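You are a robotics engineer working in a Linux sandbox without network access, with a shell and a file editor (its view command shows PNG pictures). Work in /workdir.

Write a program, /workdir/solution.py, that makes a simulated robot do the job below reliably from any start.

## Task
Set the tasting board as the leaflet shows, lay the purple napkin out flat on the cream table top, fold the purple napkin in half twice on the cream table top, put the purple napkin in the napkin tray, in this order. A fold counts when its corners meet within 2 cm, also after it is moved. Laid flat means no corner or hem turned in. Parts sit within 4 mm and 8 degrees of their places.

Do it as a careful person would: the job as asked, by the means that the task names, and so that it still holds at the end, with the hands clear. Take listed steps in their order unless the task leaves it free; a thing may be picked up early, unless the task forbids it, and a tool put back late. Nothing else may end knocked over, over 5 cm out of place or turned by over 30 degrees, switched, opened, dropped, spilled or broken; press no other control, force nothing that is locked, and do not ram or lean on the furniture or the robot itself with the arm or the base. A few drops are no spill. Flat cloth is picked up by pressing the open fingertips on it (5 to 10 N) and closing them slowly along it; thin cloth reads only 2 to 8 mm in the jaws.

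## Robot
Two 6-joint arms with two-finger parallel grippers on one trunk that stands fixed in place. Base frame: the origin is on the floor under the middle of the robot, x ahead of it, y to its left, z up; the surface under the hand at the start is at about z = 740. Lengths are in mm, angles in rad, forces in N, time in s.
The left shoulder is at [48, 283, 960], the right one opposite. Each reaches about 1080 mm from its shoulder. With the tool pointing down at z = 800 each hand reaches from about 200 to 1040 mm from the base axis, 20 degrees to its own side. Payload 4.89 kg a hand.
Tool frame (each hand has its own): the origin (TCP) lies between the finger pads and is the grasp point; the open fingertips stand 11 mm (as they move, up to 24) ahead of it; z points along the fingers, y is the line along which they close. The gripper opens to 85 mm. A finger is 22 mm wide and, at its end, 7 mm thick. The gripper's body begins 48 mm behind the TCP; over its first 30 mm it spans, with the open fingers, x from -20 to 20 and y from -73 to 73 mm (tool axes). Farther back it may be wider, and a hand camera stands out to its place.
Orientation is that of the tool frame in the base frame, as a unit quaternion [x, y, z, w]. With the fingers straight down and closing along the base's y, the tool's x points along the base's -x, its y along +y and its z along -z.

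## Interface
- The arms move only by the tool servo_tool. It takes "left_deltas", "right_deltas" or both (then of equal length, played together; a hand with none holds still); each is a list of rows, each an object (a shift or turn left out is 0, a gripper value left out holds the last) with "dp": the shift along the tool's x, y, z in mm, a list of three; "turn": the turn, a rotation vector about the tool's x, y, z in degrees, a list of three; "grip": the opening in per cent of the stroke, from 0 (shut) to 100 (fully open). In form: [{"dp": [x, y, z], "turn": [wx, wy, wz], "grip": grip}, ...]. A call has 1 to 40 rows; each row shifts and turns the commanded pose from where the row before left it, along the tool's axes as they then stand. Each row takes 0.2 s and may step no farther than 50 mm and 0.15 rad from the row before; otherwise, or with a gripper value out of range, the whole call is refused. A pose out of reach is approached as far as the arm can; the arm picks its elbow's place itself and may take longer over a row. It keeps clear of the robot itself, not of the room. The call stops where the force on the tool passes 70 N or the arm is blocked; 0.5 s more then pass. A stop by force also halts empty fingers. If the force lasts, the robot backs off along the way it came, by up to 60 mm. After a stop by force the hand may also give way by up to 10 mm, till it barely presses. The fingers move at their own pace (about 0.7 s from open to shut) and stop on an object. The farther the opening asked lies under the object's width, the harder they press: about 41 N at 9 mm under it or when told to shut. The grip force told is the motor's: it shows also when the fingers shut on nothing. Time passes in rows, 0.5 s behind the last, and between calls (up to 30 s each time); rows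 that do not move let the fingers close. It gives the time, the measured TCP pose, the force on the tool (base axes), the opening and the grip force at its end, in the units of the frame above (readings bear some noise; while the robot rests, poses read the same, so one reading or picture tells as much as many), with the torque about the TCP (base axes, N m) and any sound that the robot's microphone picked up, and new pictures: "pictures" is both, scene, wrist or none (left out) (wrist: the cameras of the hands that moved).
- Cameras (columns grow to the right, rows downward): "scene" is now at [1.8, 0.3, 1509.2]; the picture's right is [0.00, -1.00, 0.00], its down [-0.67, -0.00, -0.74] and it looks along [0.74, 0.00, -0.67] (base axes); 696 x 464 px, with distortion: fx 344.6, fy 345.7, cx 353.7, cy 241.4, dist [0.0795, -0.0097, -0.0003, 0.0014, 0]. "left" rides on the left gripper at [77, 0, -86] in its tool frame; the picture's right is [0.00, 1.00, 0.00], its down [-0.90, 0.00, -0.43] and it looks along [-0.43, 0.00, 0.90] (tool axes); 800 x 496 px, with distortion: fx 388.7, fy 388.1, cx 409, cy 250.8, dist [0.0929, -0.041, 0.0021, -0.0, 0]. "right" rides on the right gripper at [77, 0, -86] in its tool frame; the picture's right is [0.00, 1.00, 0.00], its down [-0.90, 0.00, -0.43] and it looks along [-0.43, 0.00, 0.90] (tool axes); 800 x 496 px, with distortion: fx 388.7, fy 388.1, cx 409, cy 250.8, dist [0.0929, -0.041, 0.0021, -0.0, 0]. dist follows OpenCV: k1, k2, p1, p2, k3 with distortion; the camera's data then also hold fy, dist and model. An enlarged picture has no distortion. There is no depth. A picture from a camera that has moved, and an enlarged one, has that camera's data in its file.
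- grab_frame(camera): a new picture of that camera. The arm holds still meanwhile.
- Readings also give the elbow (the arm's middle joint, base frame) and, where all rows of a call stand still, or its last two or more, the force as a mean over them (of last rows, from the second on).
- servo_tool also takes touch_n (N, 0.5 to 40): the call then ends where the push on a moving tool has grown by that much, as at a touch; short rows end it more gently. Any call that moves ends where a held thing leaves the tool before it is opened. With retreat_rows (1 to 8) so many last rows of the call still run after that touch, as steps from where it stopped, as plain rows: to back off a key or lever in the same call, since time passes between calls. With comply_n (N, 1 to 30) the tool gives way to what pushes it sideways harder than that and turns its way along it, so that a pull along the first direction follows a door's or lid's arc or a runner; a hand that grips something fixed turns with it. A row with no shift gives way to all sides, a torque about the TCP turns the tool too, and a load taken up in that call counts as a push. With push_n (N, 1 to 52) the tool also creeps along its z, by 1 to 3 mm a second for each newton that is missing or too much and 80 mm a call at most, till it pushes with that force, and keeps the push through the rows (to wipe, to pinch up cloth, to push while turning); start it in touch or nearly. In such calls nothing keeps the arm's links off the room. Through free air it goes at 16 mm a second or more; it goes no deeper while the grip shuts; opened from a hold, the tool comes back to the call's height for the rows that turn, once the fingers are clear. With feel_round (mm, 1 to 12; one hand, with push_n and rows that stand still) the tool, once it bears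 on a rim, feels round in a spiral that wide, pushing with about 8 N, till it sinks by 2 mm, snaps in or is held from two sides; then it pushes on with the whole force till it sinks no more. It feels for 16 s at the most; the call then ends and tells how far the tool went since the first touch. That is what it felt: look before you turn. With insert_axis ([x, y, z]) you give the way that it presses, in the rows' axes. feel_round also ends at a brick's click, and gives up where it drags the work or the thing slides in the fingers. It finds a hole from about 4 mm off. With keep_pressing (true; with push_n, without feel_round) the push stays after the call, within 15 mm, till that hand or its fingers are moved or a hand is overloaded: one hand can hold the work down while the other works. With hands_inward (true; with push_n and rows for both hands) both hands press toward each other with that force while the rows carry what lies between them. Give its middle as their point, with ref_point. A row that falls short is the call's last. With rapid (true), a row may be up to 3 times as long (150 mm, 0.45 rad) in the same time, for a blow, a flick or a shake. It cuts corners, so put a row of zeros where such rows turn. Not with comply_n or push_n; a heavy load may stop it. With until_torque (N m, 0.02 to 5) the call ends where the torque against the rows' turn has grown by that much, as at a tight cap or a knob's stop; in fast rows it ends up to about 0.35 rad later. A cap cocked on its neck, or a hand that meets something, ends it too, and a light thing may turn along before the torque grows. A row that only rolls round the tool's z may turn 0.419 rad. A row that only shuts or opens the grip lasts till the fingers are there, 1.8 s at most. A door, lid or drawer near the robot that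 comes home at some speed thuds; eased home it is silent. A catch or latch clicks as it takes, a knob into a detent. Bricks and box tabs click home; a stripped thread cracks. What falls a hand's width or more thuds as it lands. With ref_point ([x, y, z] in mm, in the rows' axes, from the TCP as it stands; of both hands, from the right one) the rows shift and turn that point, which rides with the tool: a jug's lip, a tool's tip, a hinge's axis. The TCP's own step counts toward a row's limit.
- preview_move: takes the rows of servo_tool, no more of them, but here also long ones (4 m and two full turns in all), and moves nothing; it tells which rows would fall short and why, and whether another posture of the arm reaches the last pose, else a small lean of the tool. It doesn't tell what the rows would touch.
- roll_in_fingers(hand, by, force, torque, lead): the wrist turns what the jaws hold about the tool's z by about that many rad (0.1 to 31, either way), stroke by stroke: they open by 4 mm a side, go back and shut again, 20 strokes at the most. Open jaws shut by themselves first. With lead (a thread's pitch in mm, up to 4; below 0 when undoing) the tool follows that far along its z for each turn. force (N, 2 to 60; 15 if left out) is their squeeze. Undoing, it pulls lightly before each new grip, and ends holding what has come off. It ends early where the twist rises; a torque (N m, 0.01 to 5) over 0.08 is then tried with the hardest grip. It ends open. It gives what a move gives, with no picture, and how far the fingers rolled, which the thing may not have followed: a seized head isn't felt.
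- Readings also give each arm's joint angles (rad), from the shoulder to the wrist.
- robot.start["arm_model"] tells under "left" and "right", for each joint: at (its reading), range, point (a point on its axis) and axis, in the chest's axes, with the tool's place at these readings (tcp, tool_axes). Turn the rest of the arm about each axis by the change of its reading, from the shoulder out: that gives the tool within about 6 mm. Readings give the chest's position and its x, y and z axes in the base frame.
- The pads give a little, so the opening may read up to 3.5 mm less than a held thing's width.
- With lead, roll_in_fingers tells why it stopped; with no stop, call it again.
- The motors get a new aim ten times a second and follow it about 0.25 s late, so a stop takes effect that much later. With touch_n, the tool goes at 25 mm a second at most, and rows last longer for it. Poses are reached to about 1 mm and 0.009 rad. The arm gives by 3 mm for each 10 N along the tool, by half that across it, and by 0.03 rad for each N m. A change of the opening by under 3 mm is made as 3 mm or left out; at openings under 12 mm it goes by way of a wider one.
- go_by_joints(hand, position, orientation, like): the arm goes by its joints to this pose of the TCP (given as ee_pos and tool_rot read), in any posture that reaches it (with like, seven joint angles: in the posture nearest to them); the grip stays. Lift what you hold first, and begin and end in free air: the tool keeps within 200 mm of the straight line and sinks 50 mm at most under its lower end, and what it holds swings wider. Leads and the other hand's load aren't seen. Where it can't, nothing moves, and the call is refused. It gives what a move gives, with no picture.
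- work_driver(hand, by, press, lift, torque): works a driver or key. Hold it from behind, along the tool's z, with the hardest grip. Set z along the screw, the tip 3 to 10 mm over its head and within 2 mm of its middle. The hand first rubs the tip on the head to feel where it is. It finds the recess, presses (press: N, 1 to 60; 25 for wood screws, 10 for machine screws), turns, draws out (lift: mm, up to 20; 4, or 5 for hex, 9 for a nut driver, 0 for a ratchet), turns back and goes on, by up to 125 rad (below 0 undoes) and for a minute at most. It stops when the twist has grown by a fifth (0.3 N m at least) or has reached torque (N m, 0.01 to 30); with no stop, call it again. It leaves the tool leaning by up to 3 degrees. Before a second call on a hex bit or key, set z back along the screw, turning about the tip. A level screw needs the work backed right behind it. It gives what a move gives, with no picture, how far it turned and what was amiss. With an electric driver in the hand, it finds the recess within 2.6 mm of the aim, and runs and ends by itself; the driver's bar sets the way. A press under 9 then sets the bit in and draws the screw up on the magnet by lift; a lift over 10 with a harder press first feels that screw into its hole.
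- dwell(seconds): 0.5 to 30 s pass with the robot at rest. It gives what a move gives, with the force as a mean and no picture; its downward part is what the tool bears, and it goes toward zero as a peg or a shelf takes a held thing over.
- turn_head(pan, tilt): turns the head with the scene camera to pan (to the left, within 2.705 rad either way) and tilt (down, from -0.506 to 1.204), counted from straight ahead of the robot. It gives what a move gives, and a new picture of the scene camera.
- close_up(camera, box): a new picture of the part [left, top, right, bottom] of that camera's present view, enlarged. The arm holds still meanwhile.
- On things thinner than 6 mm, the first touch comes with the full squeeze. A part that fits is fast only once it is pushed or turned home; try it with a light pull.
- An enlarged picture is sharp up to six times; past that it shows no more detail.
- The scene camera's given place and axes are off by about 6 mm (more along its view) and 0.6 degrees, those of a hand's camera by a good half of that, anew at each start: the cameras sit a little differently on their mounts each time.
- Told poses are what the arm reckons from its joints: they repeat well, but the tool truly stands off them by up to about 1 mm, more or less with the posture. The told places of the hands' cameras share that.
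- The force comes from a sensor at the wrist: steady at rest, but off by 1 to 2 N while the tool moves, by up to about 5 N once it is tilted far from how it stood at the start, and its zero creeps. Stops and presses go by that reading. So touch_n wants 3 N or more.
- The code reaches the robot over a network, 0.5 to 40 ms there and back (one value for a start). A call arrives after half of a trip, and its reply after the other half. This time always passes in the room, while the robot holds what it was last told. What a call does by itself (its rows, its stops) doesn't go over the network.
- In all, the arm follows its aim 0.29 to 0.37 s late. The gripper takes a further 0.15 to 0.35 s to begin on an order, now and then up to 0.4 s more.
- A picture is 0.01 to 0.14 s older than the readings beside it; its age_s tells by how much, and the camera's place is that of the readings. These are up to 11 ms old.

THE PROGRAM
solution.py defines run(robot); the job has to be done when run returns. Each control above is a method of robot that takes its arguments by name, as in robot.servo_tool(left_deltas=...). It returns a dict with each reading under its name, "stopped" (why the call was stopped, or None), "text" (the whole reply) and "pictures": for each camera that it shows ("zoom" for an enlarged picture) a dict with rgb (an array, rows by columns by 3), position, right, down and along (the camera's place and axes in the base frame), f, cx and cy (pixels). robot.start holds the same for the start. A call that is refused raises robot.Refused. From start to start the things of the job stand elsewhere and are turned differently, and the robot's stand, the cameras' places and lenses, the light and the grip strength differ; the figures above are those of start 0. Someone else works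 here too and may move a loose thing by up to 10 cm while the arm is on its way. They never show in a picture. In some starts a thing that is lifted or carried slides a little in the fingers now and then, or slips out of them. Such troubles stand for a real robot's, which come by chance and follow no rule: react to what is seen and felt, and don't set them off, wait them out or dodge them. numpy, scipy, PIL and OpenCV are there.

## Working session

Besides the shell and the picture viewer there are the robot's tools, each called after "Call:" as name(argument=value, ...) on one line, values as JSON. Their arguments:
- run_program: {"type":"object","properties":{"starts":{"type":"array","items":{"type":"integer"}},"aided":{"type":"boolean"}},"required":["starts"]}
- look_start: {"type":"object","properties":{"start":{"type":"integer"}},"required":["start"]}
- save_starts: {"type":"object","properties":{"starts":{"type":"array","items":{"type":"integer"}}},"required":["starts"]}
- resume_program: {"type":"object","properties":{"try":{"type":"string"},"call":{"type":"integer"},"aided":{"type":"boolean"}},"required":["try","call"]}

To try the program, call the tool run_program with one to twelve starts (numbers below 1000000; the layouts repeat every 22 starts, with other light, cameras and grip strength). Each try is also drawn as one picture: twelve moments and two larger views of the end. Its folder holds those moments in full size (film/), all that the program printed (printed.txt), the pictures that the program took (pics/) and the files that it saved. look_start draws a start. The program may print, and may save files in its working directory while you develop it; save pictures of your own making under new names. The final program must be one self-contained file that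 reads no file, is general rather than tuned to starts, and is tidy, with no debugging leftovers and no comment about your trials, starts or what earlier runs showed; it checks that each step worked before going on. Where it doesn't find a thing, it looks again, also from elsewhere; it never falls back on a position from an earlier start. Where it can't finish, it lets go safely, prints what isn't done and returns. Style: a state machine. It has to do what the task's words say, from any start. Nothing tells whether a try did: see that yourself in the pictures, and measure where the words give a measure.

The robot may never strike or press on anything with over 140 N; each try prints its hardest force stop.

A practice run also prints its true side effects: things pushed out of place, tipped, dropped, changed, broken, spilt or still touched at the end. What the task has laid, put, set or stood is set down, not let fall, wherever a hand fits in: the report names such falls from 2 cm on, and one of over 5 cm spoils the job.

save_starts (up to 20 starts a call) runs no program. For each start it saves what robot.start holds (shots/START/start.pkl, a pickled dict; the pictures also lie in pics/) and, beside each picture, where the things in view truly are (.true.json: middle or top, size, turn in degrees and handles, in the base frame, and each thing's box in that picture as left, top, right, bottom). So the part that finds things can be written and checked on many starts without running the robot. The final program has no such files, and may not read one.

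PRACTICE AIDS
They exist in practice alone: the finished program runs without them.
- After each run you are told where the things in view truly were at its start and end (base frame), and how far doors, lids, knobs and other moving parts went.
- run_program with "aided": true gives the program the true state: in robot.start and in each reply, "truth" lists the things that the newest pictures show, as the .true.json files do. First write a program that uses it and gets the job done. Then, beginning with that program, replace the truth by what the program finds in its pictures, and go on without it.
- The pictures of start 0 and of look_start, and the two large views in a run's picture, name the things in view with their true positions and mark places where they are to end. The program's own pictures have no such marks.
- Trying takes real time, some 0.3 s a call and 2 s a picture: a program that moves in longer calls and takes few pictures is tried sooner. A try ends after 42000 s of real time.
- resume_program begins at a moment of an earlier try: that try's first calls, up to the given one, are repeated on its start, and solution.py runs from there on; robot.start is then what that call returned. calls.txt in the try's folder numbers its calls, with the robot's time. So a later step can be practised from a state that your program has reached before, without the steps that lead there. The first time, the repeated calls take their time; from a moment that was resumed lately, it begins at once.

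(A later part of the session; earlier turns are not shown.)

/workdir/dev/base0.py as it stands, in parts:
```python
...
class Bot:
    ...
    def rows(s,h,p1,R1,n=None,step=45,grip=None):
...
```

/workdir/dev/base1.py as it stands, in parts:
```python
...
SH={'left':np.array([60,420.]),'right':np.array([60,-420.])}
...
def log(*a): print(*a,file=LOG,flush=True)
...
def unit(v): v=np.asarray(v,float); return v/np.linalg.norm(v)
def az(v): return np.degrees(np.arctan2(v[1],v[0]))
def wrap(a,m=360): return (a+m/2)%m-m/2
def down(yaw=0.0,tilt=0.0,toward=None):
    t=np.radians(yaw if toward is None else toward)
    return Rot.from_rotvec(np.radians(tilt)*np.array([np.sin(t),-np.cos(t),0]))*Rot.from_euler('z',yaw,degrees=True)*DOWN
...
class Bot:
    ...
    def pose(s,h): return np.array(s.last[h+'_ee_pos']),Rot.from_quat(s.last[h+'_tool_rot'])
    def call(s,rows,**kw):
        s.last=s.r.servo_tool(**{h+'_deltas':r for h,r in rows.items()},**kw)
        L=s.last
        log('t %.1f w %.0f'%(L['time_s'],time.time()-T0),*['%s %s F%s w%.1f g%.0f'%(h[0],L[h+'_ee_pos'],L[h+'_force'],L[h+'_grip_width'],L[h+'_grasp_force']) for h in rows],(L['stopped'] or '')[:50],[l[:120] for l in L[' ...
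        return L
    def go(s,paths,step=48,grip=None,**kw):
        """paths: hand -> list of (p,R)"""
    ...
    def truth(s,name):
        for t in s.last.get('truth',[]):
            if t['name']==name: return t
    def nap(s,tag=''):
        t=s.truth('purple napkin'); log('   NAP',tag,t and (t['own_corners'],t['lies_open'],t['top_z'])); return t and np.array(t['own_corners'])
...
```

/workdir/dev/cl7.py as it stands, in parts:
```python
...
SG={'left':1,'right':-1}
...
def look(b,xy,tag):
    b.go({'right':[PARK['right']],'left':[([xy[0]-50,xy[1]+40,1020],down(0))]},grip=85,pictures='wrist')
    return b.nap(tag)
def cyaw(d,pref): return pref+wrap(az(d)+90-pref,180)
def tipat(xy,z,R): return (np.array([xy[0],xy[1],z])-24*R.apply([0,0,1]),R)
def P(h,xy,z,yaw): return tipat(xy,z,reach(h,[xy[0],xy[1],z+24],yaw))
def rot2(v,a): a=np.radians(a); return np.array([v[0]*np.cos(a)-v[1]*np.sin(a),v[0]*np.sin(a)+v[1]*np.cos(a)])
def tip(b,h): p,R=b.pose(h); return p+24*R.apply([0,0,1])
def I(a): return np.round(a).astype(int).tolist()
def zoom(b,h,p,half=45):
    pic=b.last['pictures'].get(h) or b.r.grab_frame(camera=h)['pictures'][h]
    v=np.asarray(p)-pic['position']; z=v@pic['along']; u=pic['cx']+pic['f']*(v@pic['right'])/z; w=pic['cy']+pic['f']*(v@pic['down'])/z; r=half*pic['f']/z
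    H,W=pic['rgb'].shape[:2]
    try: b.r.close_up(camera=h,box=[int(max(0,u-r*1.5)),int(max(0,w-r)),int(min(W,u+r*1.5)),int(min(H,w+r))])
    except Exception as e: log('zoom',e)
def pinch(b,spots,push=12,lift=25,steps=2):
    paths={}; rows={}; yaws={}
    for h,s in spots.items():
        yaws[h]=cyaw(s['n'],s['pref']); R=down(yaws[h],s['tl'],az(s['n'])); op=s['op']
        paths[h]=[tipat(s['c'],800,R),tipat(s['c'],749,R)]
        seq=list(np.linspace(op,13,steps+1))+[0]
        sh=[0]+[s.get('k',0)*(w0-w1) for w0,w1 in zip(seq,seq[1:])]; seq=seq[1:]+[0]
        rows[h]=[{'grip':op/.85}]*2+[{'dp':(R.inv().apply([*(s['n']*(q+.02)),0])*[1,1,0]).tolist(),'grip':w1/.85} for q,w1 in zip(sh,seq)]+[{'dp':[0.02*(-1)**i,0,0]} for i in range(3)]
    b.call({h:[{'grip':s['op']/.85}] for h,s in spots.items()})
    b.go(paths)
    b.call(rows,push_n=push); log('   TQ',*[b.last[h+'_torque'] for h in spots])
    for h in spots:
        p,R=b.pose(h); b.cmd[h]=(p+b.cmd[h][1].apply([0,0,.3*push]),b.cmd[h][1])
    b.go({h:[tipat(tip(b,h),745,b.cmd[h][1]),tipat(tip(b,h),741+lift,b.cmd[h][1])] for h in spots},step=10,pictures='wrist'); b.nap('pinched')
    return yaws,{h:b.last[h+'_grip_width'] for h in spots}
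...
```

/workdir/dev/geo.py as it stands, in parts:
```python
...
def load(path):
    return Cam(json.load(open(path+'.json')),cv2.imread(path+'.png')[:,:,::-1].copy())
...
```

View /workdir/pics/a.png

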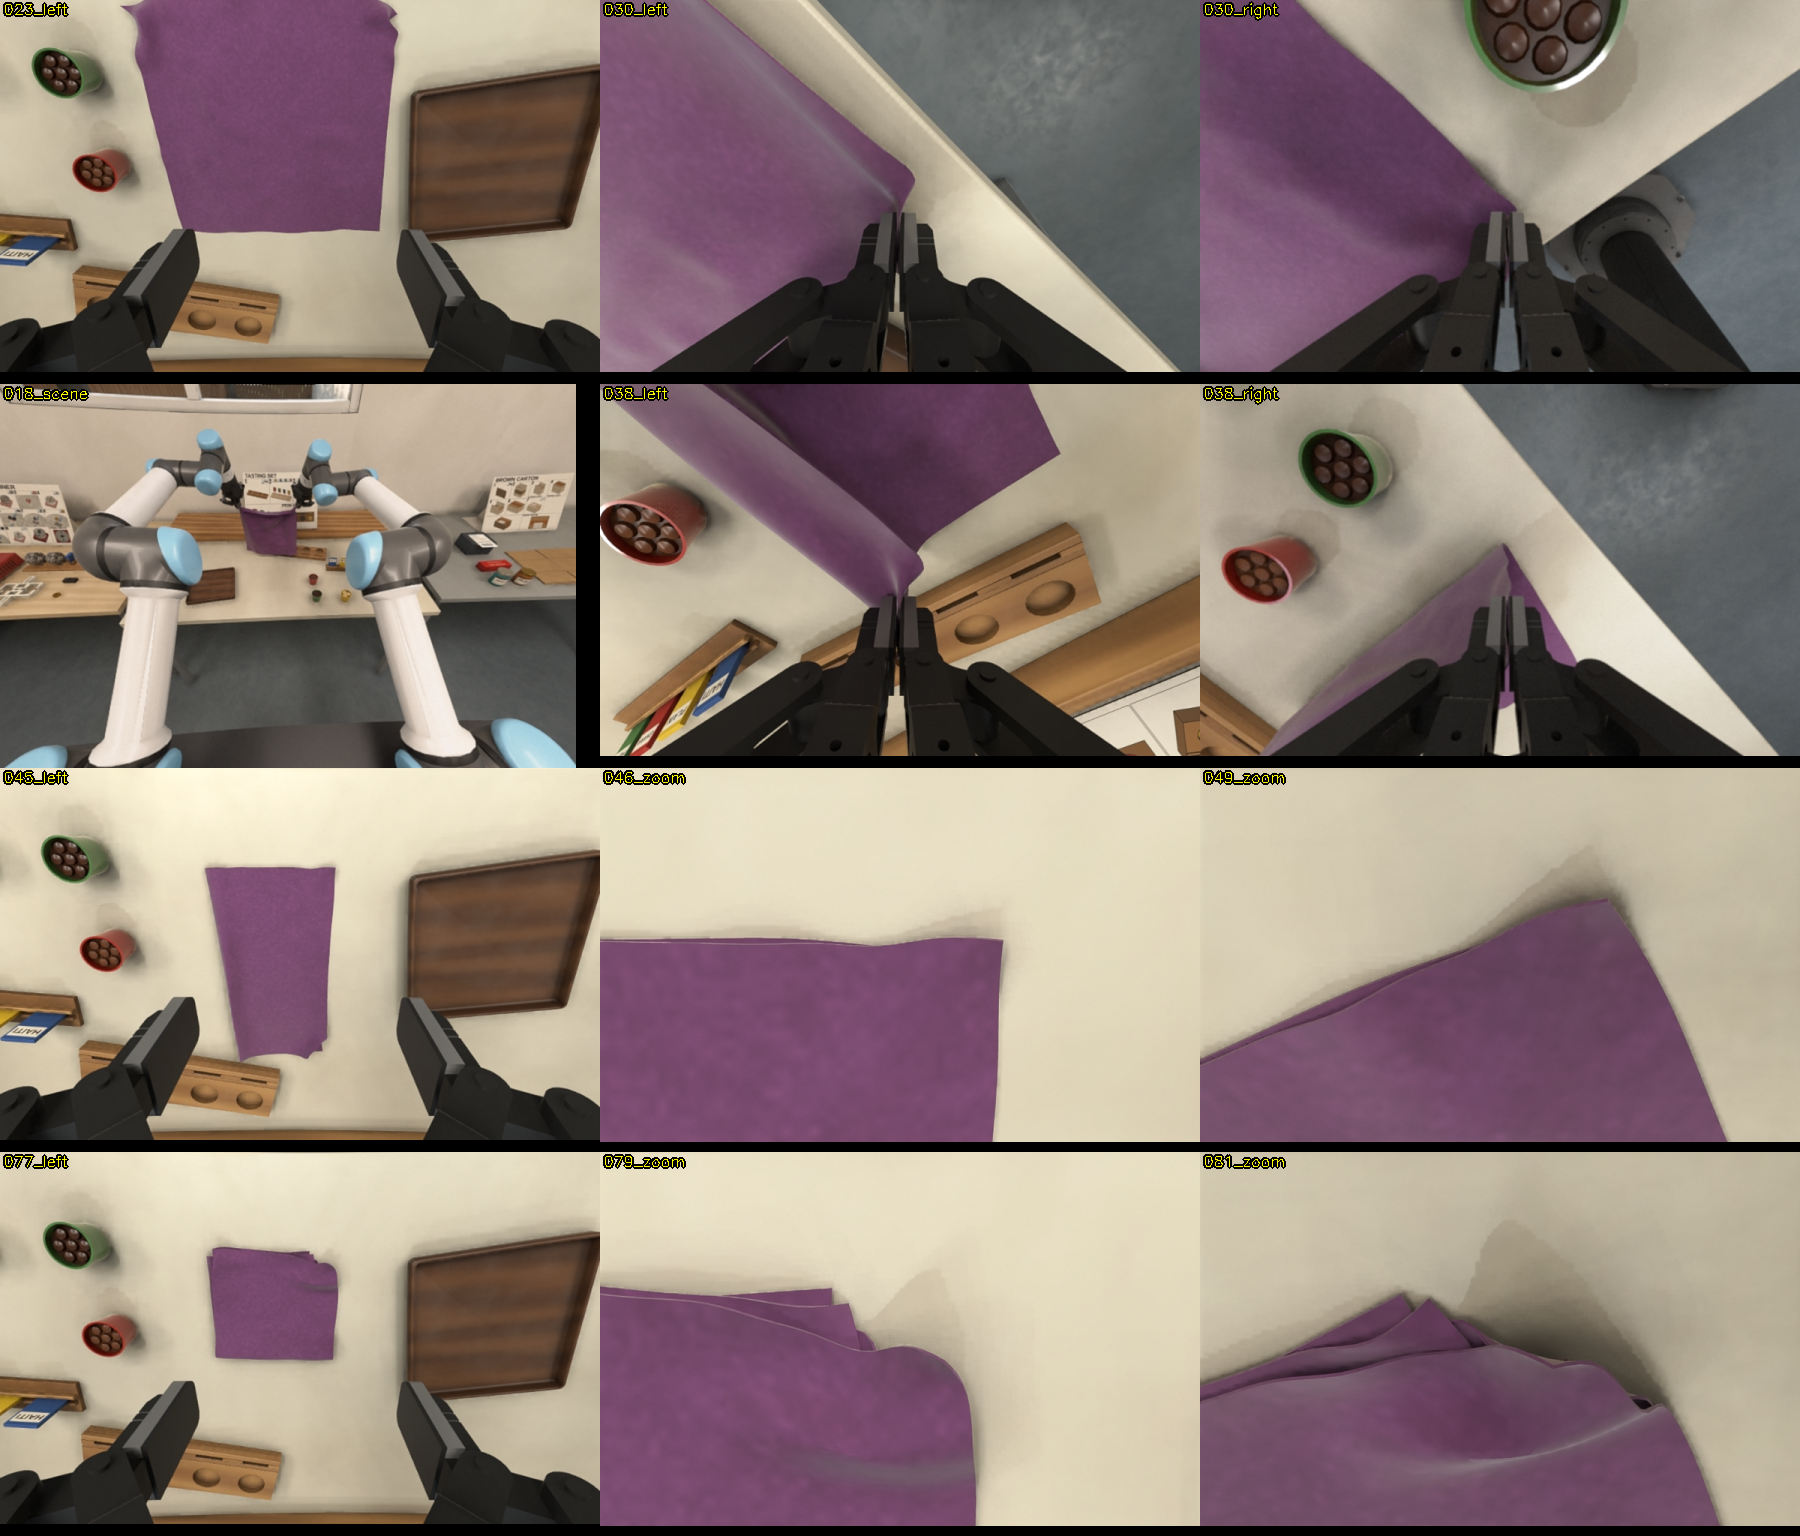

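```bash
cd /workdir; python3 - <<'EOF'
import json
print({s:json.load(open(f'/workdir/runs/014_start{s}/pics/000_scene.json')).get('f') for s in (17,39,61,83,105,127,149,171,193,215)})
print(open('/workdir/runs/014_start17/pics/000_scene.json').read()[:600])
EOF
grep -A12 "NAP fold1 (" runs/014_start105/log.txt | cut -c1-250 | head -12
```

```text
{17: 263.6, 39: 339.2, 61: 291.4, 83: 347.2, 105: 275.3, 127: 287.9, 149: 340.2, 171: 324.9, 193: 350.2, 215: 360.0}
{"position": [-0.8, -4.1, 1504.6], "right": [-0.0487, -0.9988, 0.0], "down": [-0.709, 0.0345, -0.7044], "along": [0.7035, -0.0343, -0.7098], "f": 263.6, "cx": 353.7, "cy": 241.4, "fy": 264.4, "dist": [0.0795, -0.0097, -0.0003, 0.0014, 0], "model": "radial", "age_s": 0.043}
   NAP fold1 ([[963.0, 143.0, 741.0], [679.0, 102.0, 741.0], [683.0, 124.0, 749.0], [967.0, 124.0, 741.0]], 0.51, 755.0)
t 105.5 w 896 r [560.1, -379.7, 1000.2] F[0.1, -0.5, -0.2] w84.8 g0 l [671.3, 107.2, 859.2] F[0.9, -0.9, 0.9] w84.8 g0  
   NAP  ([[963.0, 143.0, 741.0], [679.0, 102.0, 741.0], [683.0, 124.0, 749.0], [967.0, 124.0, 741.0]], 0.51, 755.0)
t 107.0 w 901 l [671.5, 107.2, 859.0] F[0.4, -0.3, 1.0] w45.6 g0 r [560.3, -379.7, 1000.1] F[0.3, -0.3, -0.3] w46.0 g0  
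t 110.6 w 912 l [688.5, 107.7, 772.2] F[0.1, -0.6, 0.1] w45.6 g0 r [706.2, -14.4, 774.1] F[0.2, 0.2, 0.7] w46.0 g0  
t 113.3 w 947 l [689.9, 107.6, 765.3] F[0.6, -1.4, 4.3] w25.2 g2 r [707.6, -13.6, 764.5] F[0.9, 0.0, 2.2] w32.8 g0 stopped in row 5 (right hand): the held thing left 
   TQ [-0.02, 0.0, -0.02] [0.04, 0.05, 0.01]
t 115.2 w 964 l [689.7, 107.5, 793.6] F[0.0, -0.3, 0.0] w24.8 g0 r [707.1, -13.7, 794.4] F[0.2, 0.1, -0.6] w26.8 g0  
   NAP pinched ([[959.0, 135.0, 741.0], [674.0, 107.0, 741.0], [682.0, 129.0, 748.0], [962.0, 116.0, 741.0]], 0.51, 755.0)
   NAP  ([[959.0, 135.0, 741.0], [674.0, 107.0, 741.0], [682.0, 129.0, 748.0], [962.0, 116.0, 741.0]], 0.51, 755.0)
P2 {'left': 24.8, 'right': 26.8} [-16, 0, -29] [-8, 22, -22]
t 116.1 w 969 l [689.4, 107.5, 770.0] F[0.7, 0.0, 0.4] w24.8 g0 r [706.9, -13.7, 770.4] F[0.4, -0.2, 0.8] w26.8 g0  
```

```bash
cd /workdir; python3 - <<'EOF'
s=open('dev/cl7.py').read()
head=s[:s.index('def pinch(')]
body='''
def pinch(b,spots,V,lift=25):
    paths={}; rows={}; yaws={}; push=V['push']; steps=V['steps']
    for h,s in spots.items():
        yaws[h]=cyaw(s['n'],s['pref']); R=down(yaws[h],s['tl'],az(s['n'])); op=s['op']
        paths[h]=[tipat(s['c'],800,R),tipat(s['c'],747-max(0,op-45)*.15,R)]
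        seq=list(np.linspace(op,13,steps+1))+[0]
        sh=[0]+[s.get('k',0)*(w0-w1) for w0,w1 in zip(seq,seq[1:])]; seq=seq[1:]+[0]
        rows[h]=[{'grip':op/.85}]*2+[{'dp':(R.inv().apply([*(s['n']*(q+.02)),0])*[1,1,0]).tolist(),'grip':w1/.85} for q,w1 in zip(sh,seq)]+[{'dp':[0.02*(-1)**i,0,0]} for i in range(3)]
    b.call({h:[{'grip':s['op']/.85}] for h,s in spots.items()})
    b.go(paths)
    b.call(rows,push_n=push)
    if b.last['stopped']: b.call({h:[{'dp':[0.02*(-1)**i,0,0],'grip':0} for i in range(5)] for h in spots},push_n=push)
    for h in spots:
        p,R=b.pose(h); b.cmd[h]=(p+b.cmd[h][1].apply([0,0,.3*push]),b.cmd[h][1])
    st=[h for h in spots if b.last[h+'_grip_width']>7]
    if st:
        log('STALL',st); b.go({h:[tipat(tip(b,h),742,b.cmd[h][1])] for h in st},grip=15); b.call({h:[{'grip':0}] for h in st})
    b.go({h:[tipat(tip(b,h),745,b.cmd[h][1]),tipat(tip(b,h),741+lift,b.cmd[h][1])] for h in spots},step=10,pictures='wrist'); b.nap('pinched')
    return yaws,{h:b.last[h+'_grip_width'] for h in spots}
def release(b,hs,op=44):
    b.call({h:[{'dp':[.02,0,0],'grip':g/.85} for g in np.linspace(14,op,4)]+[{}] for h in hs})
    b.go({h:[(b.cmd[h][0]+[0,0,15],None),(b.cmd[h][0]+[0,0,70],None)] for h in hs},step=20,pictures='wrist'); b.nap('released')
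def put_back(b,ns):
    b.go({h:[tipat(tip(b,h),745,b.cmd[h][1])] for h in ns}); release(b,ns)
def edge(c,n,pref,a,tl=1.2,k=.5): return dict(c=c[:2]+n*(a-8)/2,n=n,pref=pref,op=a+8,tl=tl,k=k)
def strad(c,n,s,extra=0): return dict(c=c[:2]+n*s,n=rot2(n,90),pref=wrap(az(n)),op=min(84,2*s+30+extra),tl=0)
def stack(C,n,s):
    m=C[:,:2].mean(0); al=(C[:,:2]-m)@n; la=(C[:,:2]-m)@rot2(n,90); s=max(s,al.max()+6)
    return strad(m,n,s,2*(np.abs(la)-al).max())
def stretch(b,yaw,z,most):
    t={h:tip(b,h)[:2] for h in SH}; u=unit(t['left']-t['right']); m=(t['left']+t['right'])/2
    b.go({h:[P(h,m+SG[h]*u*most/2,z,yaw[h])] for h in SH},step=3,touch_n=3)
    w=np.linalg.norm(tip(b,'left')-tip(b,'right'))/2; log('STRETCH',round(2*w)); return w-3
def rel(b,C,h,i,d): v=C[i]-tip(b,h); return I([v[:2]@d,v[:2]@rot2(d,90),v[2]])
def lay(b,my,V):
    yaw={}
    for h,i in(('right',2),('left',3)):
        for k in range(4):
            C=b.nap(); d=unit(np.array(b.truth('purple napkin')['centre'][:2])-C[i,:2])
            y,w=pinch(b,{h:strad(C[i],d,V['s']) if k<2 else edge(C[i],d,az(d)-SG[h]*90,30)},V); e=rel(b,b.nap(),h,i,d); log('FIRST',h,k,w[h],e)
            if w[h]>1.2 and np.linalg.norm(e)<30: yaw[h]=y[h]+wrap(-SG[h]*45-az(d)); break
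            put_back(b,[h])
        else: return False
    b.go({h:[(b.cmd[h][0]+[0,0,70],None),P(h,[780,my+SG[h]*110],1040,yaw[h]),P(h,[880,my+SG[h]*110],1040,yaw[h])] for h in SH},step=35)
    w=stretch(b,yaw,1040,276)
    b.go({h:[P(h,[975,my+SG[h]*w],1040,yaw[h])] for h in SH},step=12); b.r.dwell(seconds=1.5); b.call({h:[{}] for h in SH},pictures='scene'); b.nap('hung')
    b.go({h:[P(h,[x,my+SG[h]*w],z,yaw[h]) for x,z in [(975,1020),(875,985),(685,810),(645,775),(640,745),(620,744)]] for h in SH},step=20,pictures='wrist'); b.nap('laid')
    log('AIM flat',*[I(tip(b,h)) for h in SH]); release(b,list(SH))
    return True
def vlay(b,yaw,d,mid,w,pairs,V,tag,z1):
    u=rot2(d,-90); t={h:tip(b,h)[:2] for h in SH}; m=(t['left']+t['right'])/2; w0=np.linalg.norm(t['left']-t['right'])/2
    b.go({h:[P(h,m-d*60+SG[h]*u*w0,840,yaw[h]),P(h,m-d*90+SG[h]*u*w0,1035,yaw[h])] for h in SH},step=30)
    w=stretch(b,yaw,1035,w)
    b.go({h:[P(h,mid+d*130+SG[h]*u*w,1035,yaw[h])] for h in SH},step=15)
    b.r.dwell(seconds=1.5); b.call({h:[{}] for h in SH},pictures='scene'); b.nap(tag+' hung')
    b.go({h:[P(h,mid+d*s+SG[h]*u*w,z,yaw[h]) for s,z in [(130,1022),(20,985),(-115,865),(-80,862)]] for h in SH},step=20,pictures='wrist'); C=b.nap(tag+' back')
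    for stage in range(2):
        aim={h:C[pairs[h],:2].mean(0)-d*(V['s']*.707+8) for h in pairs}
        if len(aim)==1: c=aim['left']-u*(V['s']*.707+8+w)
        else: c=(aim['left']+aim['right'])/2; u=unit(aim['left']-aim['right'])
        way=[(-80,845),(-35,800)] if stage==0 else [(-6,772),(-6,z1+1),(0,z1)]
        b.go({h:[P(h,c+d*s+SG[h]*u*w,z,yaw[h]) for s,z in way] for h in SH},step=15,pictures='wrist'); C=b.nap(tag+' over')
    log('AIM',tag,*[I(tip(b,h)) for h in SH])
    release(b,list(SH))
def mlay(b,yaw,d,end,L,tag,run=240):
    t={h:tip(b,h)[:2] for h in SH}; m=(t['left']+t['right'])/2; u=rot2(d,90); u=u*np.sign(u@(t['left']-m)); w=np.linalg.norm(t['left']-t['right'])/2; z=740+L+30
    b.go({h:[P(h,t[h],z,yaw[h]),P(h,end-d*run+SG[h]*u*w,z,yaw[h])] for h in SH},step=18)
    w=stretch(b,yaw,z,2*w+16)
    b.r.dwell(seconds=1); b.call({h:[{}] for h in SH},pictures='scene'); b.nap(tag+' hung')
    b.go({h:[P(h,end-d*s+SG[h]*u*w,z,yaw[h]) for s,z in[(run,740+L+12),(run-120,740+L-22),(40,785),(0,750)]] for h in SH},step=18,pictures='wrist'); b.nap(tag+' held')
    release(b,list(SH),30)
def errs(C,pairs): return [round(float(np.linalg.norm(C[i,:2]-C[j,:2]))) for i,j in pairs]
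def run(robot):
    b=Bot(robot)
    T={263.6:'V V 12 6 3',339.2:'V V 18 6 3',291.4:'V V 12 10 6',347.2:'V V 18 10 2',275.3:'M V 14 7 3',287.9:'M V 14 10 3',340.2:'M M 14 7 3',324.9:'M M 14 10 3',350.2:'V M 14 8 3',360.0:'M M 14 12 6'}
    t=T.get(round(robot.start['pictures']['scene']['f'],1),'V V 14 8 4').split(); V=dict(s=int(t[2]),push=int(t[3]),steps=int(t[4])); log('VAR',t); print(*t,end=': ')
    my=60
    if not lay(b,my,V): return
    C=look(b,[760,my],'flat'); op=b.truth('purple napkin')['lies_open']; e=errs(C,((0,1),(1,2),(2,3),(3,0))); print('flat',op,e,end=' ')
    for k in range(3):
        C=b.nap()
        if t[0]=='V':
            ns={'left':unit((C[2]-C[0])[:2]),'right':unit((C[1]-C[3])[:2])}
            yaw,w=pinch(b,{'left':strad(C[0],ns['left'],V['s']),'right':strad(C[3],ns['right'],V['s'])},V)
            C=b.nap(); log('P1',w,rel(b,C,'left',0,ns['left']),rel(b,C,'right',3,ns['right']))
        else:
            n=unit((C[0]+C[1]-C[2]-C[3])[:2])
            yaw,w=pinch(b,{'left':edge((C[0,:2]+C[1,:2])/2+Y*8,-n,-90,28),'right':edge((C[2,:2]+C[3,:2])/2+Y*8,n,-90,30)},V); log('P1',w)
        if min(w.values())>1.2: break
        put_back(b,list(SH))
    else: return
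    if t[0]=='V': vlay(b,yaw,Y,np.array([750.,my]),276,{'left':[1],'right':[2]},V,'fold1',745)
    else: mlay(b,yaw,-Y,np.array([750.,my-70]),130,'fold1')
    C=look(b,[740,my],'fold1'); e=errs(C,((0,1),(3,2))); print('f1',I(C[0]-C[1])[:2],I(C[3]-C[2])[:2],end=' ')
    if max(e)>45: return
    for k in range(3):
        C=b.nap(); n=unit((C[0]+C[1]-C[3]-C[2])[:2]); u=rot2(n,90); dg=unit(n-u); c=C[2:,:2].mean(0); m=C[:,:2].mean(0)
        if t[1]=='V':
            yaw,w=pinch(b,{'left':stack(C[2:],dg,V['s']),'right':edge(c-u*130,n,90,34,1.8)},V)
            C=b.nap(); log('P2',w,rel(b,C,'left',2,dg),rel(b,C,'left',3,dg)); ok=C[2:,2].min()>752
        else:
            out=max(((C[0,:2]+C[3,:2])/2-m)@u,((C[1,:2]+C[2,:2])/2-m)@u)
            yaw,w=pinch(b,{'left':edge(m+u*out-n*5,-u,0,34+abs(out),1.8),'right':dict(c=m-u*130,n=n,pref=90,op=40,tl=0)},V); log('P2',w); ok=True
        if min(w.values())>1.2 and ok: break
        put_back(b,list(SH))
    else: return
    if t[1]=='V': vlay(b,yaw,-X,np.array([745.,my]),125,{'left':[0,1]},V,'fold2',748)
    else: mlay(b,yaw,X,np.array([845.,my]),118,'fold2')
    C=look(b,[740,my],'fold2'); print('f2',I((C-C.mean(0))[:,:2]),end=' ')
    zoom(b,'left',C.mean(0))
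    if np.ptp(C[:,:2],axis=0).max()>45: return
    tc=np.array([768.,345]); d=rot2(X,143); dg=unit(X-Y); h='left'; L=185
    yaw,w=pinch(b,{h:stack(C,dg,V['s'])},V); C=b.nap(); log('P4',w,[rel(b,C,h,i,dg) for i in range(4)])
    y=yaw[h]+8
    b.go({h:[P(h,tip(b,h)[:2]+dg*90,740+L+50,yaw[h]),P(h,tc-d*115,740+L+50,y)]},step=15); b.r.dwell(seconds=1); b.call({h:[{}]},pictures='scene'); b.nap('stow hung')
    b.go({h:[P(h,tc+d*s,z,y) for s,z in[(-115,745+L+10),(-70,745+L-18),(50,795),(80,752)]]},step=15,pictures='wrist'); b.nap('stow held')
    release(b,[h],36)
    C=look(b,tc,'stow'); print('st',I((C-C.mean(0))[:,:2])); zoom(b,'left',C.mean(0))
    log('end',time.strftime('%H:%M:%S'))
'''
open('dev/cl8.py','w').write(head+body)
EOF
cat dev/base1.py dev/cl8.py > solution.py; python3 -m py_compile solution.py
```

```text
(no output)
```

Call:
run_program(starts=[17,39,61,83,105,127,149,171,193,215], aided=true)

```text
start 17: the program ran to its end; ended at 136 s after 54 calls; force stops 0; side effects: none; picture: runs/015_start17/film.png
truly, at the start (base frame, mm): tasting board middle [1011.0, -95.0, 751.0], turned 77.0 degrees; tasting cup middle [771.0, -143.0, 759.0], turned 41.0 degrees; name sign middle [864.0, -375.0, 778.0], turned -96.0 degrees; tasting cup middle [661.0, -147.0, 759.0], turned -89.0 degrees; name sign middle [858.0, -434.0, 778.0], turned -96.0 degrees; tasting cup middle [695.0, -418.0, 759.0], turned -67.0 degrees; name sign middle [876.0, -255.0, 778.0], turned -96.0 degrees; tasting cup middle [656.0, -278.0, 759.0], turned 145.0 degrees; name sign middle [870.0, -315.0, 778.0], turned -96.0 degrees; purple napkin middle [732.0, 56.0, 756.0], its own corners [[836.0, 76.0, 741.0], [828.0, -16.0, 741.0], [683.0, -28.0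, 742.0], [718.0, 160.0, 741.0]], 35% lying open; cream table top top [860.0, 0.0, 740.0], turned -90.0 degrees; napkin tray top [768.0, 345.0, 745.0], turned -82.0 degrees; sign holder middle [867.0, -345.0, 748.0], turned -96.0 degrees; napkin tray middle [768.0, 345.0, 750.0], turned -82.0 degrees
truly, at the end (base frame, mm): tasting board middle [1011.0, -95.0, 751.0], turned 77.0 degrees; tasting cup middle [771.0, -143.0, 759.0], turned 41.0 degrees; name sign middle [864.0, -375.0, 778.0], turned -96.0 degrees; tasting cup middle [661.0, -147.0, 759.0], turned -89.0 degrees; name sign middle [858.0, -434.0, 778.0], turned -96.0 degrees; tasting cup middle [695.0, -418.0, 759.0], turned -67.0 degrees; name sign middle [876.0, -255.0, 778.0], turned -96.0 degrees; tasting cup middle [656.0, -278.0, 759.0], turned 145.0 degrees; name sign middle [870.0, -315.0, 778.0], turned -96.0 degrees; purple napkin middle [751.0, -4.0, 749.0], its own corners [[858.0, 42.0, 759.0], [809.0, 34.0, 740.0], [667.0, 41.0, 741.0], [638.0, 35.0, 741.0]], 30% lying open; cream table top top [860.0, 0.0, 740.0], turned -90.0 degrees; napkin tray top [768.0, 345.0, 745.0], turned -82.0 degrees; napkin tray middle [768.0, 345.0, 750.0], turned -82.0 degrees; sign holder middle [867.0, -345.0, 748.0], turned -96.0 degrees
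V V 12 6 3: flat 0.73 [169, 284, 260, 236] f1 [49, 8] [-29, -6]

start 39: the program ran to its end; ended at 137 s after 57 calls; force stops 0; side effects: none; picture: runs/015_start39/film.png
truly, at the start (base frame, mm): tasting board middle [1011.0, -95.0, 751.0], turned 77.0 degrees; tasting cup middle [771.0, -144.0, 759.0], turned 41.0 degrees; name sign middle [864.0, -375.0, 778.0], turned -96.0 degrees; tasting cup middle [661.0, -147.0, 759.0], turned -89.0 degrees; name sign middle [857.0, -435.0, 778.0], turned -96.0 degrees; tasting cup middle [694.0, -418.0, 759.0], turned -67.0 degrees; name sign middle [876.0, -256.0, 778.0], turned -96.0 degrees; tasting cup middle [656.0, -278.0, 759.0], turned 145.0 degrees; name sign middle [870.0, -315.0, 778.0], turned -96.0 degrees; purple napkin middle [732.0, 55.0, 756.0], its own corners [[836.0, 75.0, 741.0], [828.0, -16.0, 741.0], [683.0, -28.0, 742.0], [718.0, 160.0, 741.0]], 35% lying open; cream table top top [860.0, 0.0, 740.0], turned -90.0 degrees; napkin tray top [768.0, 344.0, 745.0], turned -82.0 degrees; sign holder middle [867.0, -345.0, 748.0], turned -96.0 degrees
truly, at the end (base frame, mm): tasting board middle [1011.0, -95.0, 751.0], turned 77.0 degrees; tasting cup middle [771.0, -144.0, 759.0], turned 40.0 degrees; name sign middle [864.0, -375.0, 778.0], turned -96.0 degrees; tasting cup middle [661.0, -146.0, 759.0], turned -89.0 degrees; name sign middle [857.0, -435.0, 778.0], turned -96.0 degrees; tasting cup middle [694.0, -418.0, 759.0], turned -67.0 degrees; name sign middle [876.0, -256.0, 778.0], turned -96.0 degrees; tasting cup middle [656.0, -278.0, 759.0], turned 145.0 degrees; name sign middle [870.0, -315.0, 778.0], turned -96.0 degrees; purple napkin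 middle [613.0, 33.0, 743.0], its own corners [[634.0, 135.0, 741.0], [642.0, 11.0, 741.0], [638.0, 92.0, 741.0], [559.0, 51.0, 690.0]], 31% lying open; cream table top top [860.0, 0.0, 740.0], turned -90.0 degrees; napkin tray top [704.0, -27.0, 765.0], turned -47.0 degrees; napkin tray middle [705.0, -26.0, 770.0], turned -47.0 degrees; sign holder middle [867.0, -345.0, 748.0], turned -96.0 degrees
V V 18 6 3: flat 0.92 [290, 266, 273, 280] f1 [-8, 124] [-79, -41]

start 61: the program ran to its end; ended at 174 s after 55 calls; force stops 0; side effects: tasting napkin on the floor; picture: runs/015_start61/film.png
truly, at the start (base frame, mm): tasting board middle [1011.0, -95.0, 751.0], turned 77.0 degrees; tasting cup middle [771.0, -144.0, 759.0], turned 41.0 degrees; name sign middle [864.0, -375.0, 778.0], turned -96.0 degrees; tasting cup middle [661.0, -147.0, 759.0], turned -89.0 degrees; name sign middle [857.0, -435.0, 778.0], turned -96.0 degrees; tasting cup middle [694.0, -418.0, 759.0], turned -67.0 degrees; name sign middle [876.0, -256.0, 778.0], turned -96.0 degrees; tasting cup middle [656.0, -278.0, 759.0], turned 145.0 degrees; name sign middle [870.0, -315.0, 778.0], turned -96.0 degrees; purple napkin middle [732.0, 55.0, 756.0], its own corners [[836.0, 75.0, 741.0], [828.0, -16.0, 741.0], [683.0, -28.0, 742.0], [718.0, 160.0, 741.0]], 35% lying open; cream table top top [860.0, 0.0, 740.0], turned -90.0 degrees; napkin tray top [768.0, 344.0, 745.0], turned -82.0 degrees; sign holder middle [867.0, -345.0, 748.0], turned -96.0 degrees
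truly, at the end (base frame, mm): tasting board middle [1011.0, -95.0, 751.0], turned 77.0 degrees; tasting cup middle [771.0, -144.0, 759.0], turned 41.0 degrees; name sign middle [864.0, -375.0, 778.0], turned -96.0 degrees; tasting cup middle [661.0, -147.0, 759.0], turned -89.0 degrees; name sign middle [857.0, -435.0, 778.0], turned -96.0 degrees; tasting cup middle [694.0, -418.0, 759.0], turned -67.0 degrees; name sign middle [876.0, -256.0, 778.0], turned -96.0 degrees; tasting cup middle [656.0, -278.0, 759.0], turned 145.0 degrees; name sign middle [870.0, -315.0, 778.0], turned -96.0 degrees; purple napkin middle [534.0, -75.0, 8.0], its own corners [[474.0, -21.0, 5.0], [575.0, 50.0, 1.0], [385.0, -118.0, 8.0], [507.0, -205.0, 12.0]], 40% lying open; cream table top top [860.0, 0.0, 740.0], turned -90.0 degrees; napkin tray top [798.0, 321.0, 745.0], turned -80.0 degrees; napkin tray middle [798.0, 321.0, 750.0], turned -80.0 degrees; sign holder middle [867.0, -345.0, 748.0], turned -96.0 degrees
V V 12 10 6: flat 0.9 [288, 280, 255, 275] f1 [-101, -71] [122, -87]

start 83: the program ran to its end; ended at 125 s after 48 calls; force stops 0; side effects: none; picture: runs/015_start83/film.png
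truly, at the start (base frame, mm): tasting board middle [1011.0, -95.0, 751.0], turned 77.0 degrees; tasting cup middle [771.0, -144.0, 759.0], turned 41.0 degrees; name sign middle [864.0, -375.0, 778.0], turned -96.0 degrees; tasting cup middle [661.0, -147.0, 759.0], turned -89.0 degrees; name sign middle [857.0, -435.0, 778.0], turned -96.0 degrees; tasting cup middle [694.0, -418.0, 759.0], turned -67.0 degrees; name sign middle [876.0, -256.0, 778.0], turned -96.0 degrees; tasting cup middle [656.0, -278.0, 759.0], turned 145.0 degrees; name sign middle [870.0, -315.0, 778.0], turned -96.0 degrees; purple napkin middle [732.0, 55.0, 756.0], its own corners [[836.0, 75.0, 741.0], [828.0, -16.0, 741.0], [683.0, -28.0, 742.0], [718.0, 160.0, 741.0]], 35% lying open; cream table top top [860.0, 0.0, 740.0], turned -90.0 degrees; napkin tray top [768.0, 344.0, 745.0], turned -82.0 degrees; sign holder middle [867.0, -345.0, 748.0], turned -96.0 degrees; napkin tray middle [768.0, 344.0, 750.0], turned -82.0 degrees
truly, at the end (base frame, mm): tasting board middle [1011.0, -95.0, 751.0], turned 77.0 degrees; tasting cup middle [771.0, -144.0, 759.0], turned 41.0 degrees; name sign middle [864.0, -375.0, 778.0], turned -96.0 degrees; tasting cup middle [661.0, -147.0, 759.0], turned -89.0 degrees; name sign middle [857.0, -435.0, 778.0], turned -96.0 degrees; tasting cup middle [694.0, -418.0, 759.0], turned -67.0 degrees; name sign middle [876.0, -256.0, 778.0], turned -96.0 degrees; tasting cup middle [656.0, -278.0, 759.0], turned 145.0 degrees; name sign middle [870.0, -315.0, 778.0], turned -96.0 degrees; purple napkin middle [826.0, 108.0, 745.0], its own corners [[770.0, 205.0, 744.0], [759.0, 147.0, 741.0], [782.0, 180.0, 759.0], [788.0, 166.0, 748.0]],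 29% lying open; cream table top top [860.0, 0.0, 740.0], turned -90.0 degrees; napkin tray top [768.0, 344.0, 745.0], turned -82.0 degrees; napkin tray middle [768.0, 344.0, 750.0], turned -82.0 degrees; sign holder middle [867.0, -345.0, 748.0], turned -96.0 degrees
V V 18 10 2: flat 0.92 [291, 271, 275, 274] f1 [0, -11] [10, -10] f2 [[-5, 30], [-16, -28], [7, 6], [13, -8]]

start 105: the program ran to its end; ended at 100 s after 43 calls; force stops 0; side effects: none; picture: runs/015_start105/film.png
truly, at the start (base frame, mm): tasting board middle [1011.0, -95.0, 751.0], turned 77.0 degrees; tasting cup middle [771.0, -143.0, 759.0], turned 41.0 degrees; name sign middle [864.0, -375.0, 778.0], turned -96.0 degrees; tasting cup middle [661.0, -147.0, 759.0], turned -89.0 degrees; name sign middle [858.0, -434.0, 778.0], turned -96.0 degrees; tasting cup middle [695.0, -418.0, 759.0], turned -67.0 degrees; name sign middle [876.0, -255.0, 778.0], turned -96.0 degrees; tasting cup middle [656.0, -278.0, 759.0], turned 145.0 degrees; name sign middle [870.0, -315.0, 778.0], turned -96.0 degrees; purple napkin middle [732.0, 56.0, 756.0], its own corners [[836.0, 76.0, 741.0], [828.0, -16.0, 741.0], [683.0, -28.0, 742.0], [718.0, 160.0, 741.0]], 35% lying open; cream table top top [860.0, 0.0, 740.0], turned -90.0 degrees; napkin tray top [768.0, 345.0, 745.0], turned -82.0 degrees; napkin tray middle [768.0, 345.0, 750.0], turned -82.0 degrees
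truly, at the end (base frame, mm): tasting board middle [1011.0, -95.0, 751.0], turned 77.0 degrees; tasting cup middle [771.0, -143.0, 759.0], turned 41.0 degrees; name sign middle [864.0, -375.0, 778.0], turned -96.0 degrees; tasting cup middle [661.0, -147.0, 759.0], turned -89.0 degrees; name sign middle [858.0, -434.0, 778.0], turned -96.0 degrees; tasting cup middle [695.0, -418.0, 759.0], turned -67.0 degrees; name sign middle [876.0, -255.0, 778.0], turned -96.0 degrees; tasting cup middle [656.0, -278.0, 759.0], turned 145.0 degrees; name sign middle [870.0, -315.0, 778.0], turned -96.0 degrees; purple napkin middle [741.0, 31.0, 744.0], its own corners [[854.0, 195.0, 741.0], [883.0, -92.0, 741.0], [651.0, 17.0, 741.0], [596.0, 96.0, 741.0]], 73% lying open; cream table top top [860.0, 0.0, 740.0], turned -90.0 degrees; napkin tray top [768.0, 345.0, 745.0], turned -82.0 degrees; napkin tray middle [768.0, 345.0, 750.0], turned -82.0 degrees; sign holder middle [867.0, -345.0, 748.0], turned -96.0 degrees
M V 14 7 3: flat 0.72 [146, 274, 254, 263] f1 [-29, 287] [-55, 79]

start 127: the program ran to its end; ended at 88 s after 36 calls; force stops 0; side effects: none; picture: runs/015_start127/film.png
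truly, at the start (base frame, mm): tasting board middle [1011.0, -95.0, 751.0], turned 77.0 degrees; tasting cup middle [771.0, -144.0, 759.0], turned 41.0 degrees; name sign middle [864.0, -375.0, 778.0], turned -96.0 degrees; tasting cup middle [661.0, -147.0, 759.0], turned -89.0 degrees; name sign middle [857.0, -435.0, 778.0], turned -96.0 degrees; tasting cup middle [694.0, -418.0, 759.0], turned -67.0 degrees; name sign middle [876.0, -256.0, 778.0], turned -96.0 degrees; tasting cup middle [656.0, -278.0, 759.0], turned 145.0 degrees; name sign middle [870.0, -315.0, 778.0], turned -96.0 degrees; purple napkin middle [732.0, 55.0, 756.0], its own corners [[836.0, 75.0, 741.0], [828.0, -16.0, 741.0], [683.0, -28.0, 742.0], [718.0, 160.0, 741.0]], 35% lying open; cream table top top [860.0, 0.0, 740.0], turned -90.0 degrees; napkin tray top [768.0, 344.0, 745.0], turned -82.0 degrees; napkin tray middle [768.0, 344.0, 750.0], turned -82.0 degrees
truly, at the end (base frame, mm): tasting board middle [1011.0, -95.0, 751.0], turned 77.0 degrees; tasting cup middle [771.0, -144.0, 759.0], turned 41.0 degrees; name sign middle [864.0, -375.0, 778.0], turned -96.0 degrees; tasting cup middle [661.0, -147.0, 759.0], turned -89.0 degrees; name sign middle [857.0, -435.0, 778.0], turned -96.0 degrees; tasting cup middle [694.0, -418.0, 759.0], turned -67.0 degrees; name sign middle [876.0, -256.0, 778.0], turned -96.0 degrees; tasting cup middle [656.0, -278.0, 759.0], turned 145.0 degrees; name sign middle [870.0, -315.0, 778.0], turned -96.0 degrees; purple napkin middle [751.0, 63.0, 748.0], its own corners [[867.0, 193.0, 741.0], [875.0, -2.0, 741.0], [658.0, 129.0, 743.0], [609.0, 92.0, 741.0]], 54% lying open; cream table top top [860.0, 0.0, 740.0], turned -90.0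 degrees; napkin tray top [768.0, 344.0, 745.0], turned -82.0 degrees; napkin tray middle [768.0, 344.0, 750.0], turned -82.0 degrees; sign holder middle [867.0, -345.0, 748.0], turned -96.0 degrees
M V 14 10 3: flat 0.78 [146, 269, 259, 271] f1 [-8, 195] [-49, -37]

start 149: the program ran to its end; ended at 174 s after 79 calls; force stops 0; side effects: none; picture: runs/015_start149/film.png
truly, at the start (base frame, mm): tasting board middle [1011.0, -95.0, 751.0], turned 77.0 degrees; tasting cup middle [771.0, -143.0, 759.0], turned 41.0 degrees; name sign middle [864.0, -375.0, 778.0], turned -96.0 degrees; tasting cup middle [661.0, -147.0, 759.0], turned -89.0 degrees; name sign middle [858.0, -434.0, 778.0], turned -96.0 degrees; tasting cup middle [695.0, -418.0, 759.0], turned -67.0 degrees; name sign middle [876.0, -255.0, 778.0], turned -96.0 degrees; tasting cup middle [656.0, -278.0, 759.0], turned 145.0 degrees; name sign middle [870.0, -315.0, 778.0], turned -96.0 degrees; purple napkin middle [732.0, 56.0, 756.0], its own corners [[836.0, 76.0, 741.0], [828.0, -16.0, 741.0], [683.0, -28.0, 742.0], [718.0, 160.0, 741.0]], 35% lying open; cream table top top [860.0, 0.0, 740.0], turned -90.0 degrees; napkin tray top [768.0, 345.0, 745.0], turned -82.0 degrees; sign holder middle [867.0, -345.0, 748.0], turned -96.0 degrees; napkin tray middle [768.0, 345.0, 750.0], turned -82.0 degrees
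truly, at the end (base frame, mm): tasting board middle [1011.0, -95.0, 751.0], turned 77.0 degrees; tasting cup middle [771.0, -143.0, 759.0], turned 41.0 degrees; name sign middle [864.0, -375.0, 778.0], turned -96.0 degrees; tasting cup middle [661.0, -147.0, 759.0], turned -89.0 degrees; name sign middle [858.0, -434.0, 778.0], turned -96.0 degrees; tasting cup middle [695.0, -418.0, 759.0], turned -67.0 degrees; name sign middle [876.0, -255.0, 778.0], turned -96.0 degrees; tasting cup middle [656.0, -278.0, 759.0], turned 145.0 degrees; name sign middle [870.0, -315.0, 778.0], turned -96.0 degrees; purple napkin middle [794.0, 83.0, 747.0], its own corners [[795.0, 192.0, 741.0], [764.0, 139.0, 740.0], [719.0, 156.0, 750.0], [708.0, 126.0, 741.0]], 30% lying open; cream table top top [860.0, 0.0, 740.0], turned -90.0 degrees; napkin tray top [768.0, 345.0, 745.0], turned -82.0 degrees; napkin tray middle [768.0, 345.0, 750.0], turned -82.0 degrees; sign holder middle [867.0, -345.0, 748.0], turned -96.0 degrees
M M 14 7 3: flat 0.92 [290, 267, 273, 272] f1 [-2, 25] [-13, -20] f2 [[48, 39], [18, -14], [-28, 3], [-38, -27]]

start 171: the program ran to its end; ended at 79 s after 29 calls; force stops 0; side effects: none; picture: runs/015_start171/film.png
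truly, at the start (base frame, mm): tasting board middle [1011.0, -95.0, 751.0], turned 77.0 degrees; tasting cup middle [771.0, -143.0, 759.0], turned 41.0 degrees; name sign middle [864.0, -375.0, 778.0], turned -96.0 degrees; tasting cup middle [661.0, -147.0, 759.0], turned -89.0 degrees; name sign middle [858.0, -434.0, 778.0], turned -96.0 degrees; tasting cup middle [695.0, -418.0, 759.0], turned -67.0 degrees; name sign middle [876.0, -255.0, 778.0], turned -96.0 degrees; tasting cup middle [656.0, -278.0, 759.0], turned 145.0 degrees; name sign middle [870.0, -315.0, 778.0], turned -96.0 degrees; purple napkin middle [732.0, 56.0, 756.0], its own corners [[836.0, 76.0, 741.0], [828.0, -16.0, 741.0], [683.0, -28.0, 742.0], [718.0, 160.0, 741.0]], 35% lying open; cream table top top [860.0, 0.0, 740.0], turned -90.0 degrees; napkin tray top [768.0, 345.0, 745.0], turned -82.0 degrees; napkin tray middle [768.0, 345.0, 750.0], turned -82.0 degrees; sign holder middle [867.0, -345.0, 748.0], turned -96.0 degrees
truly, at the end (base frame, mm): tasting board middle [1011.0, -95.0, 751.0], turned 77.0 degrees; tasting cup middle [771.0, -143.0, 759.0], turned 41.0 degrees; name sign middle [864.0, -375.0, 778.0], turned -96.0 degrees; tasting cup middle [661.0, -147.0, 759.0], turned -89.0 degrees; name sign middle [858.0, -434.0, 778.0], turned -96.0 degrees; tasting cup middle [695.0, -418.0, 759.0], turned -67.0 degrees; name sign middle [876.0, -255.0, 778.0], turned -96.0 degrees; tasting cup middle [656.0, -278.0, 759.0], turned 145.0 degrees; name sign middle [870.0, -315.0, 778.0], turned -96.0 degrees; purple napkin middle [751.0, 34.0, 747.0], its own corners [[903.0, 120.0, 741.0], [885.0, 73.0, 741.0], [611.0, -8.0, 741.0], [618.0, 124.0, 741.0]], 52%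 lying open; cream table top top [860.0, 0.0, 740.0], turned -90.0 degrees; napkin tray top [768.0, 345.0, 745.0], turned -82.0 degrees; napkin tray middle [768.0, 345.0, 750.0], turned -82.0 degrees; sign holder middle [867.0, -345.0, 748.0], turned -96.0 degrees
M M 14 10 3: flat 0.92 [289, 289, 268, 268] f1 [18, 47] [7, 132]

start 193: the program ran to its end; ended at 149 s after 59 calls; force stops 0; side effects: none; picture: runs/015_start193/film.png
truly, at the start (base frame, mm): tasting board middle [1011.0, -95.0, 751.0], turned 77.0 degrees; tasting cup middle [771.0, -143.0, 759.0], turned 41.0 degrees; name sign middle [864.0, -375.0, 778.0], turned -96.0 degrees; tasting cup middle [661.0, -147.0, 759.0], turned -89.0 degrees; name sign middle [858.0, -434.0, 778.0], turned -96.0 degrees; tasting cup middle [695.0, -418.0, 759.0], turned -67.0 degrees; name sign middle [876.0, -255.0, 778.0], turned -96.0 degrees; tasting cup middle [656.0, -278.0, 759.0], turned 145.0 degrees; name sign middle [870.0, -315.0, 778.0], turned -96.0 degrees; purple napkin middle [732.0, 56.0, 756.0], its own corners [[836.0, 76.0, 741.0], [828.0, -16.0, 741.0], [683.0, -28.0, 742.0], [718.0, 160.0, 741.0]], 35% lying open; cream table top top [860.0, 0.0, 740.0], turned -90.0 degrees; napkin tray top [768.0, 345.0, 745.0], turned -82.0 degrees; napkin tray middle [768.0, 345.0, 750.0], turned -82.0 degrees; sign holder middle [867.0, -345.0, 748.0], turned -96.0 degrees
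truly, at the end (base frame, mm): tasting board middle [1011.0, -95.0, 751.0], turned 77.0 degrees; tasting cup middle [771.0, -143.0, 759.0], turned 41.0 degrees; name sign middle [864.0, -375.0, 778.0], turned -96.0 degrees; tasting cup middle [661.0, -147.0, 759.0], turned -89.0 degrees; name sign middle [858.0, -434.0, 778.0], turned -96.0 degrees; tasting cup middle [695.0, -418.0, 759.0], turned -67.0 degrees; name sign middle [876.0, -255.0, 778.0], turned -96.0 degrees; tasting cup middle [656.0, -278.0, 759.0], turned 145.0 degrees; name sign middle [870.0, -315.0, 778.0], turned -96.0 degrees; purple napkin middle [772.0, 37.0, 748.0], its own corners [[765.0, 153.0, 741.0], [751.0, 27.0, 741.0], [657.0, -53.0, 749.0], [736.0, 145.0, 751.0]], 36% lying open; cream table top top [860.0, 0.0, 740.0], turned -90.0 degrees; napkin tray top [768.0, 345.0, 745.0], turned -82.0 degrees; napkin tray middle [768.0, 345.0, 750.0], turned -82.0 degrees; sign holder middle [867.0, -345.0, 748.0], turned -96.0 degrees
V M 14 8 3: flat 0.94 [288, 278, 284, 268] f1 [-11, -21] [21, -20] f2 [[38, 85], [24, -41], [-70, -121], [9, 77]]

start 215: the program ran to its end; ended at 85 s after 29 calls; force stops 0; side effects: none; picture: runs/015_start215/film.png
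truly, at the start (base frame, mm): tasting board middle [1011.0, -95.0, 751.0], turned 77.0 degrees; tasting cup middle [771.0, -143.0, 759.0], turned 41.0 degrees; name sign middle [864.0, -375.0, 778.0], turned -96.0 degrees; tasting cup middle [661.0, -147.0, 759.0], turned -89.0 degrees; name sign middle [858.0, -434.0, 778.0], turned -96.0 degrees; tasting cup middle [695.0, -418.0, 759.0], turned -67.0 degrees; name sign middle [876.0, -255.0, 778.0], turned -96.0 degrees; tasting cup middle [656.0, -278.0, 759.0], turned 145.0 degrees; name sign middle [870.0, -315.0, 778.0], turned -96.0 degrees; purple napkin middle [732.0, 56.0, 756.0], its own corners [[836.0, 76.0, 741.0], [828.0, -16.0, 741.0], [683.0, -28.0, 742.0], [718.0, 160.0, 741.0]], 35% lying open; cream table top top [860.0, 0.0, 740.0], turned -90.0 degrees; napkin tray top [768.0, 345.0, 745.0], turned -82.0 degrees; napkin tray middle [768.0, 345.0, 750.0], turned -82.0 degrees; sign holder middle [867.0, -345.0, 748.0], turned -96.0 degrees
truly, at the end (base frame, mm): tasting board middle [1011.0, -95.0, 751.0], turned 77.0 degrees; tasting cup middle [771.0, -143.0, 759.0], turned 41.0 degrees; name sign middle [864.0, -375.0, 778.0], turned -96.0 degrees; tasting cup middle [661.0, -147.0, 759.0], turned -89.0 degrees; name sign middle [858.0, -434.0, 778.0], turned -96.0 degrees; tasting cup middle [695.0, -418.0, 759.0], turned -67.0 degrees; name sign middle [876.0, -255.0, 778.0], turned -96.0 degrees; tasting cup middle [656.0, -278.0, 759.0], turned 145.0 degrees; name sign middle [870.0, -315.0, 778.0], turned -96.0 degrees; purple napkin middle [748.0, 39.0, 745.0], its own corners [[901.0, 108.0, 741.0], [882.0, 101.0, 741.0], [594.0, 64.0, 751.0], [617.0, 113.0, 744.0]], 48%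 lying open; cream table top top [860.0, 0.0, 740.0], turned -90.0 degrees; napkin tray top [768.0, 345.0, 745.0], turned -82.0 degrees; napkin tray middle [768.0, 345.0, 750.0], turned -82.0 degrees; sign holder middle [867.0, -345.0, 748.0], turned -96.0 degrees
M M 14 12 6: flat 0.96 [288, 281, 267, 281] f1 [19, 7] [23, 49]
```

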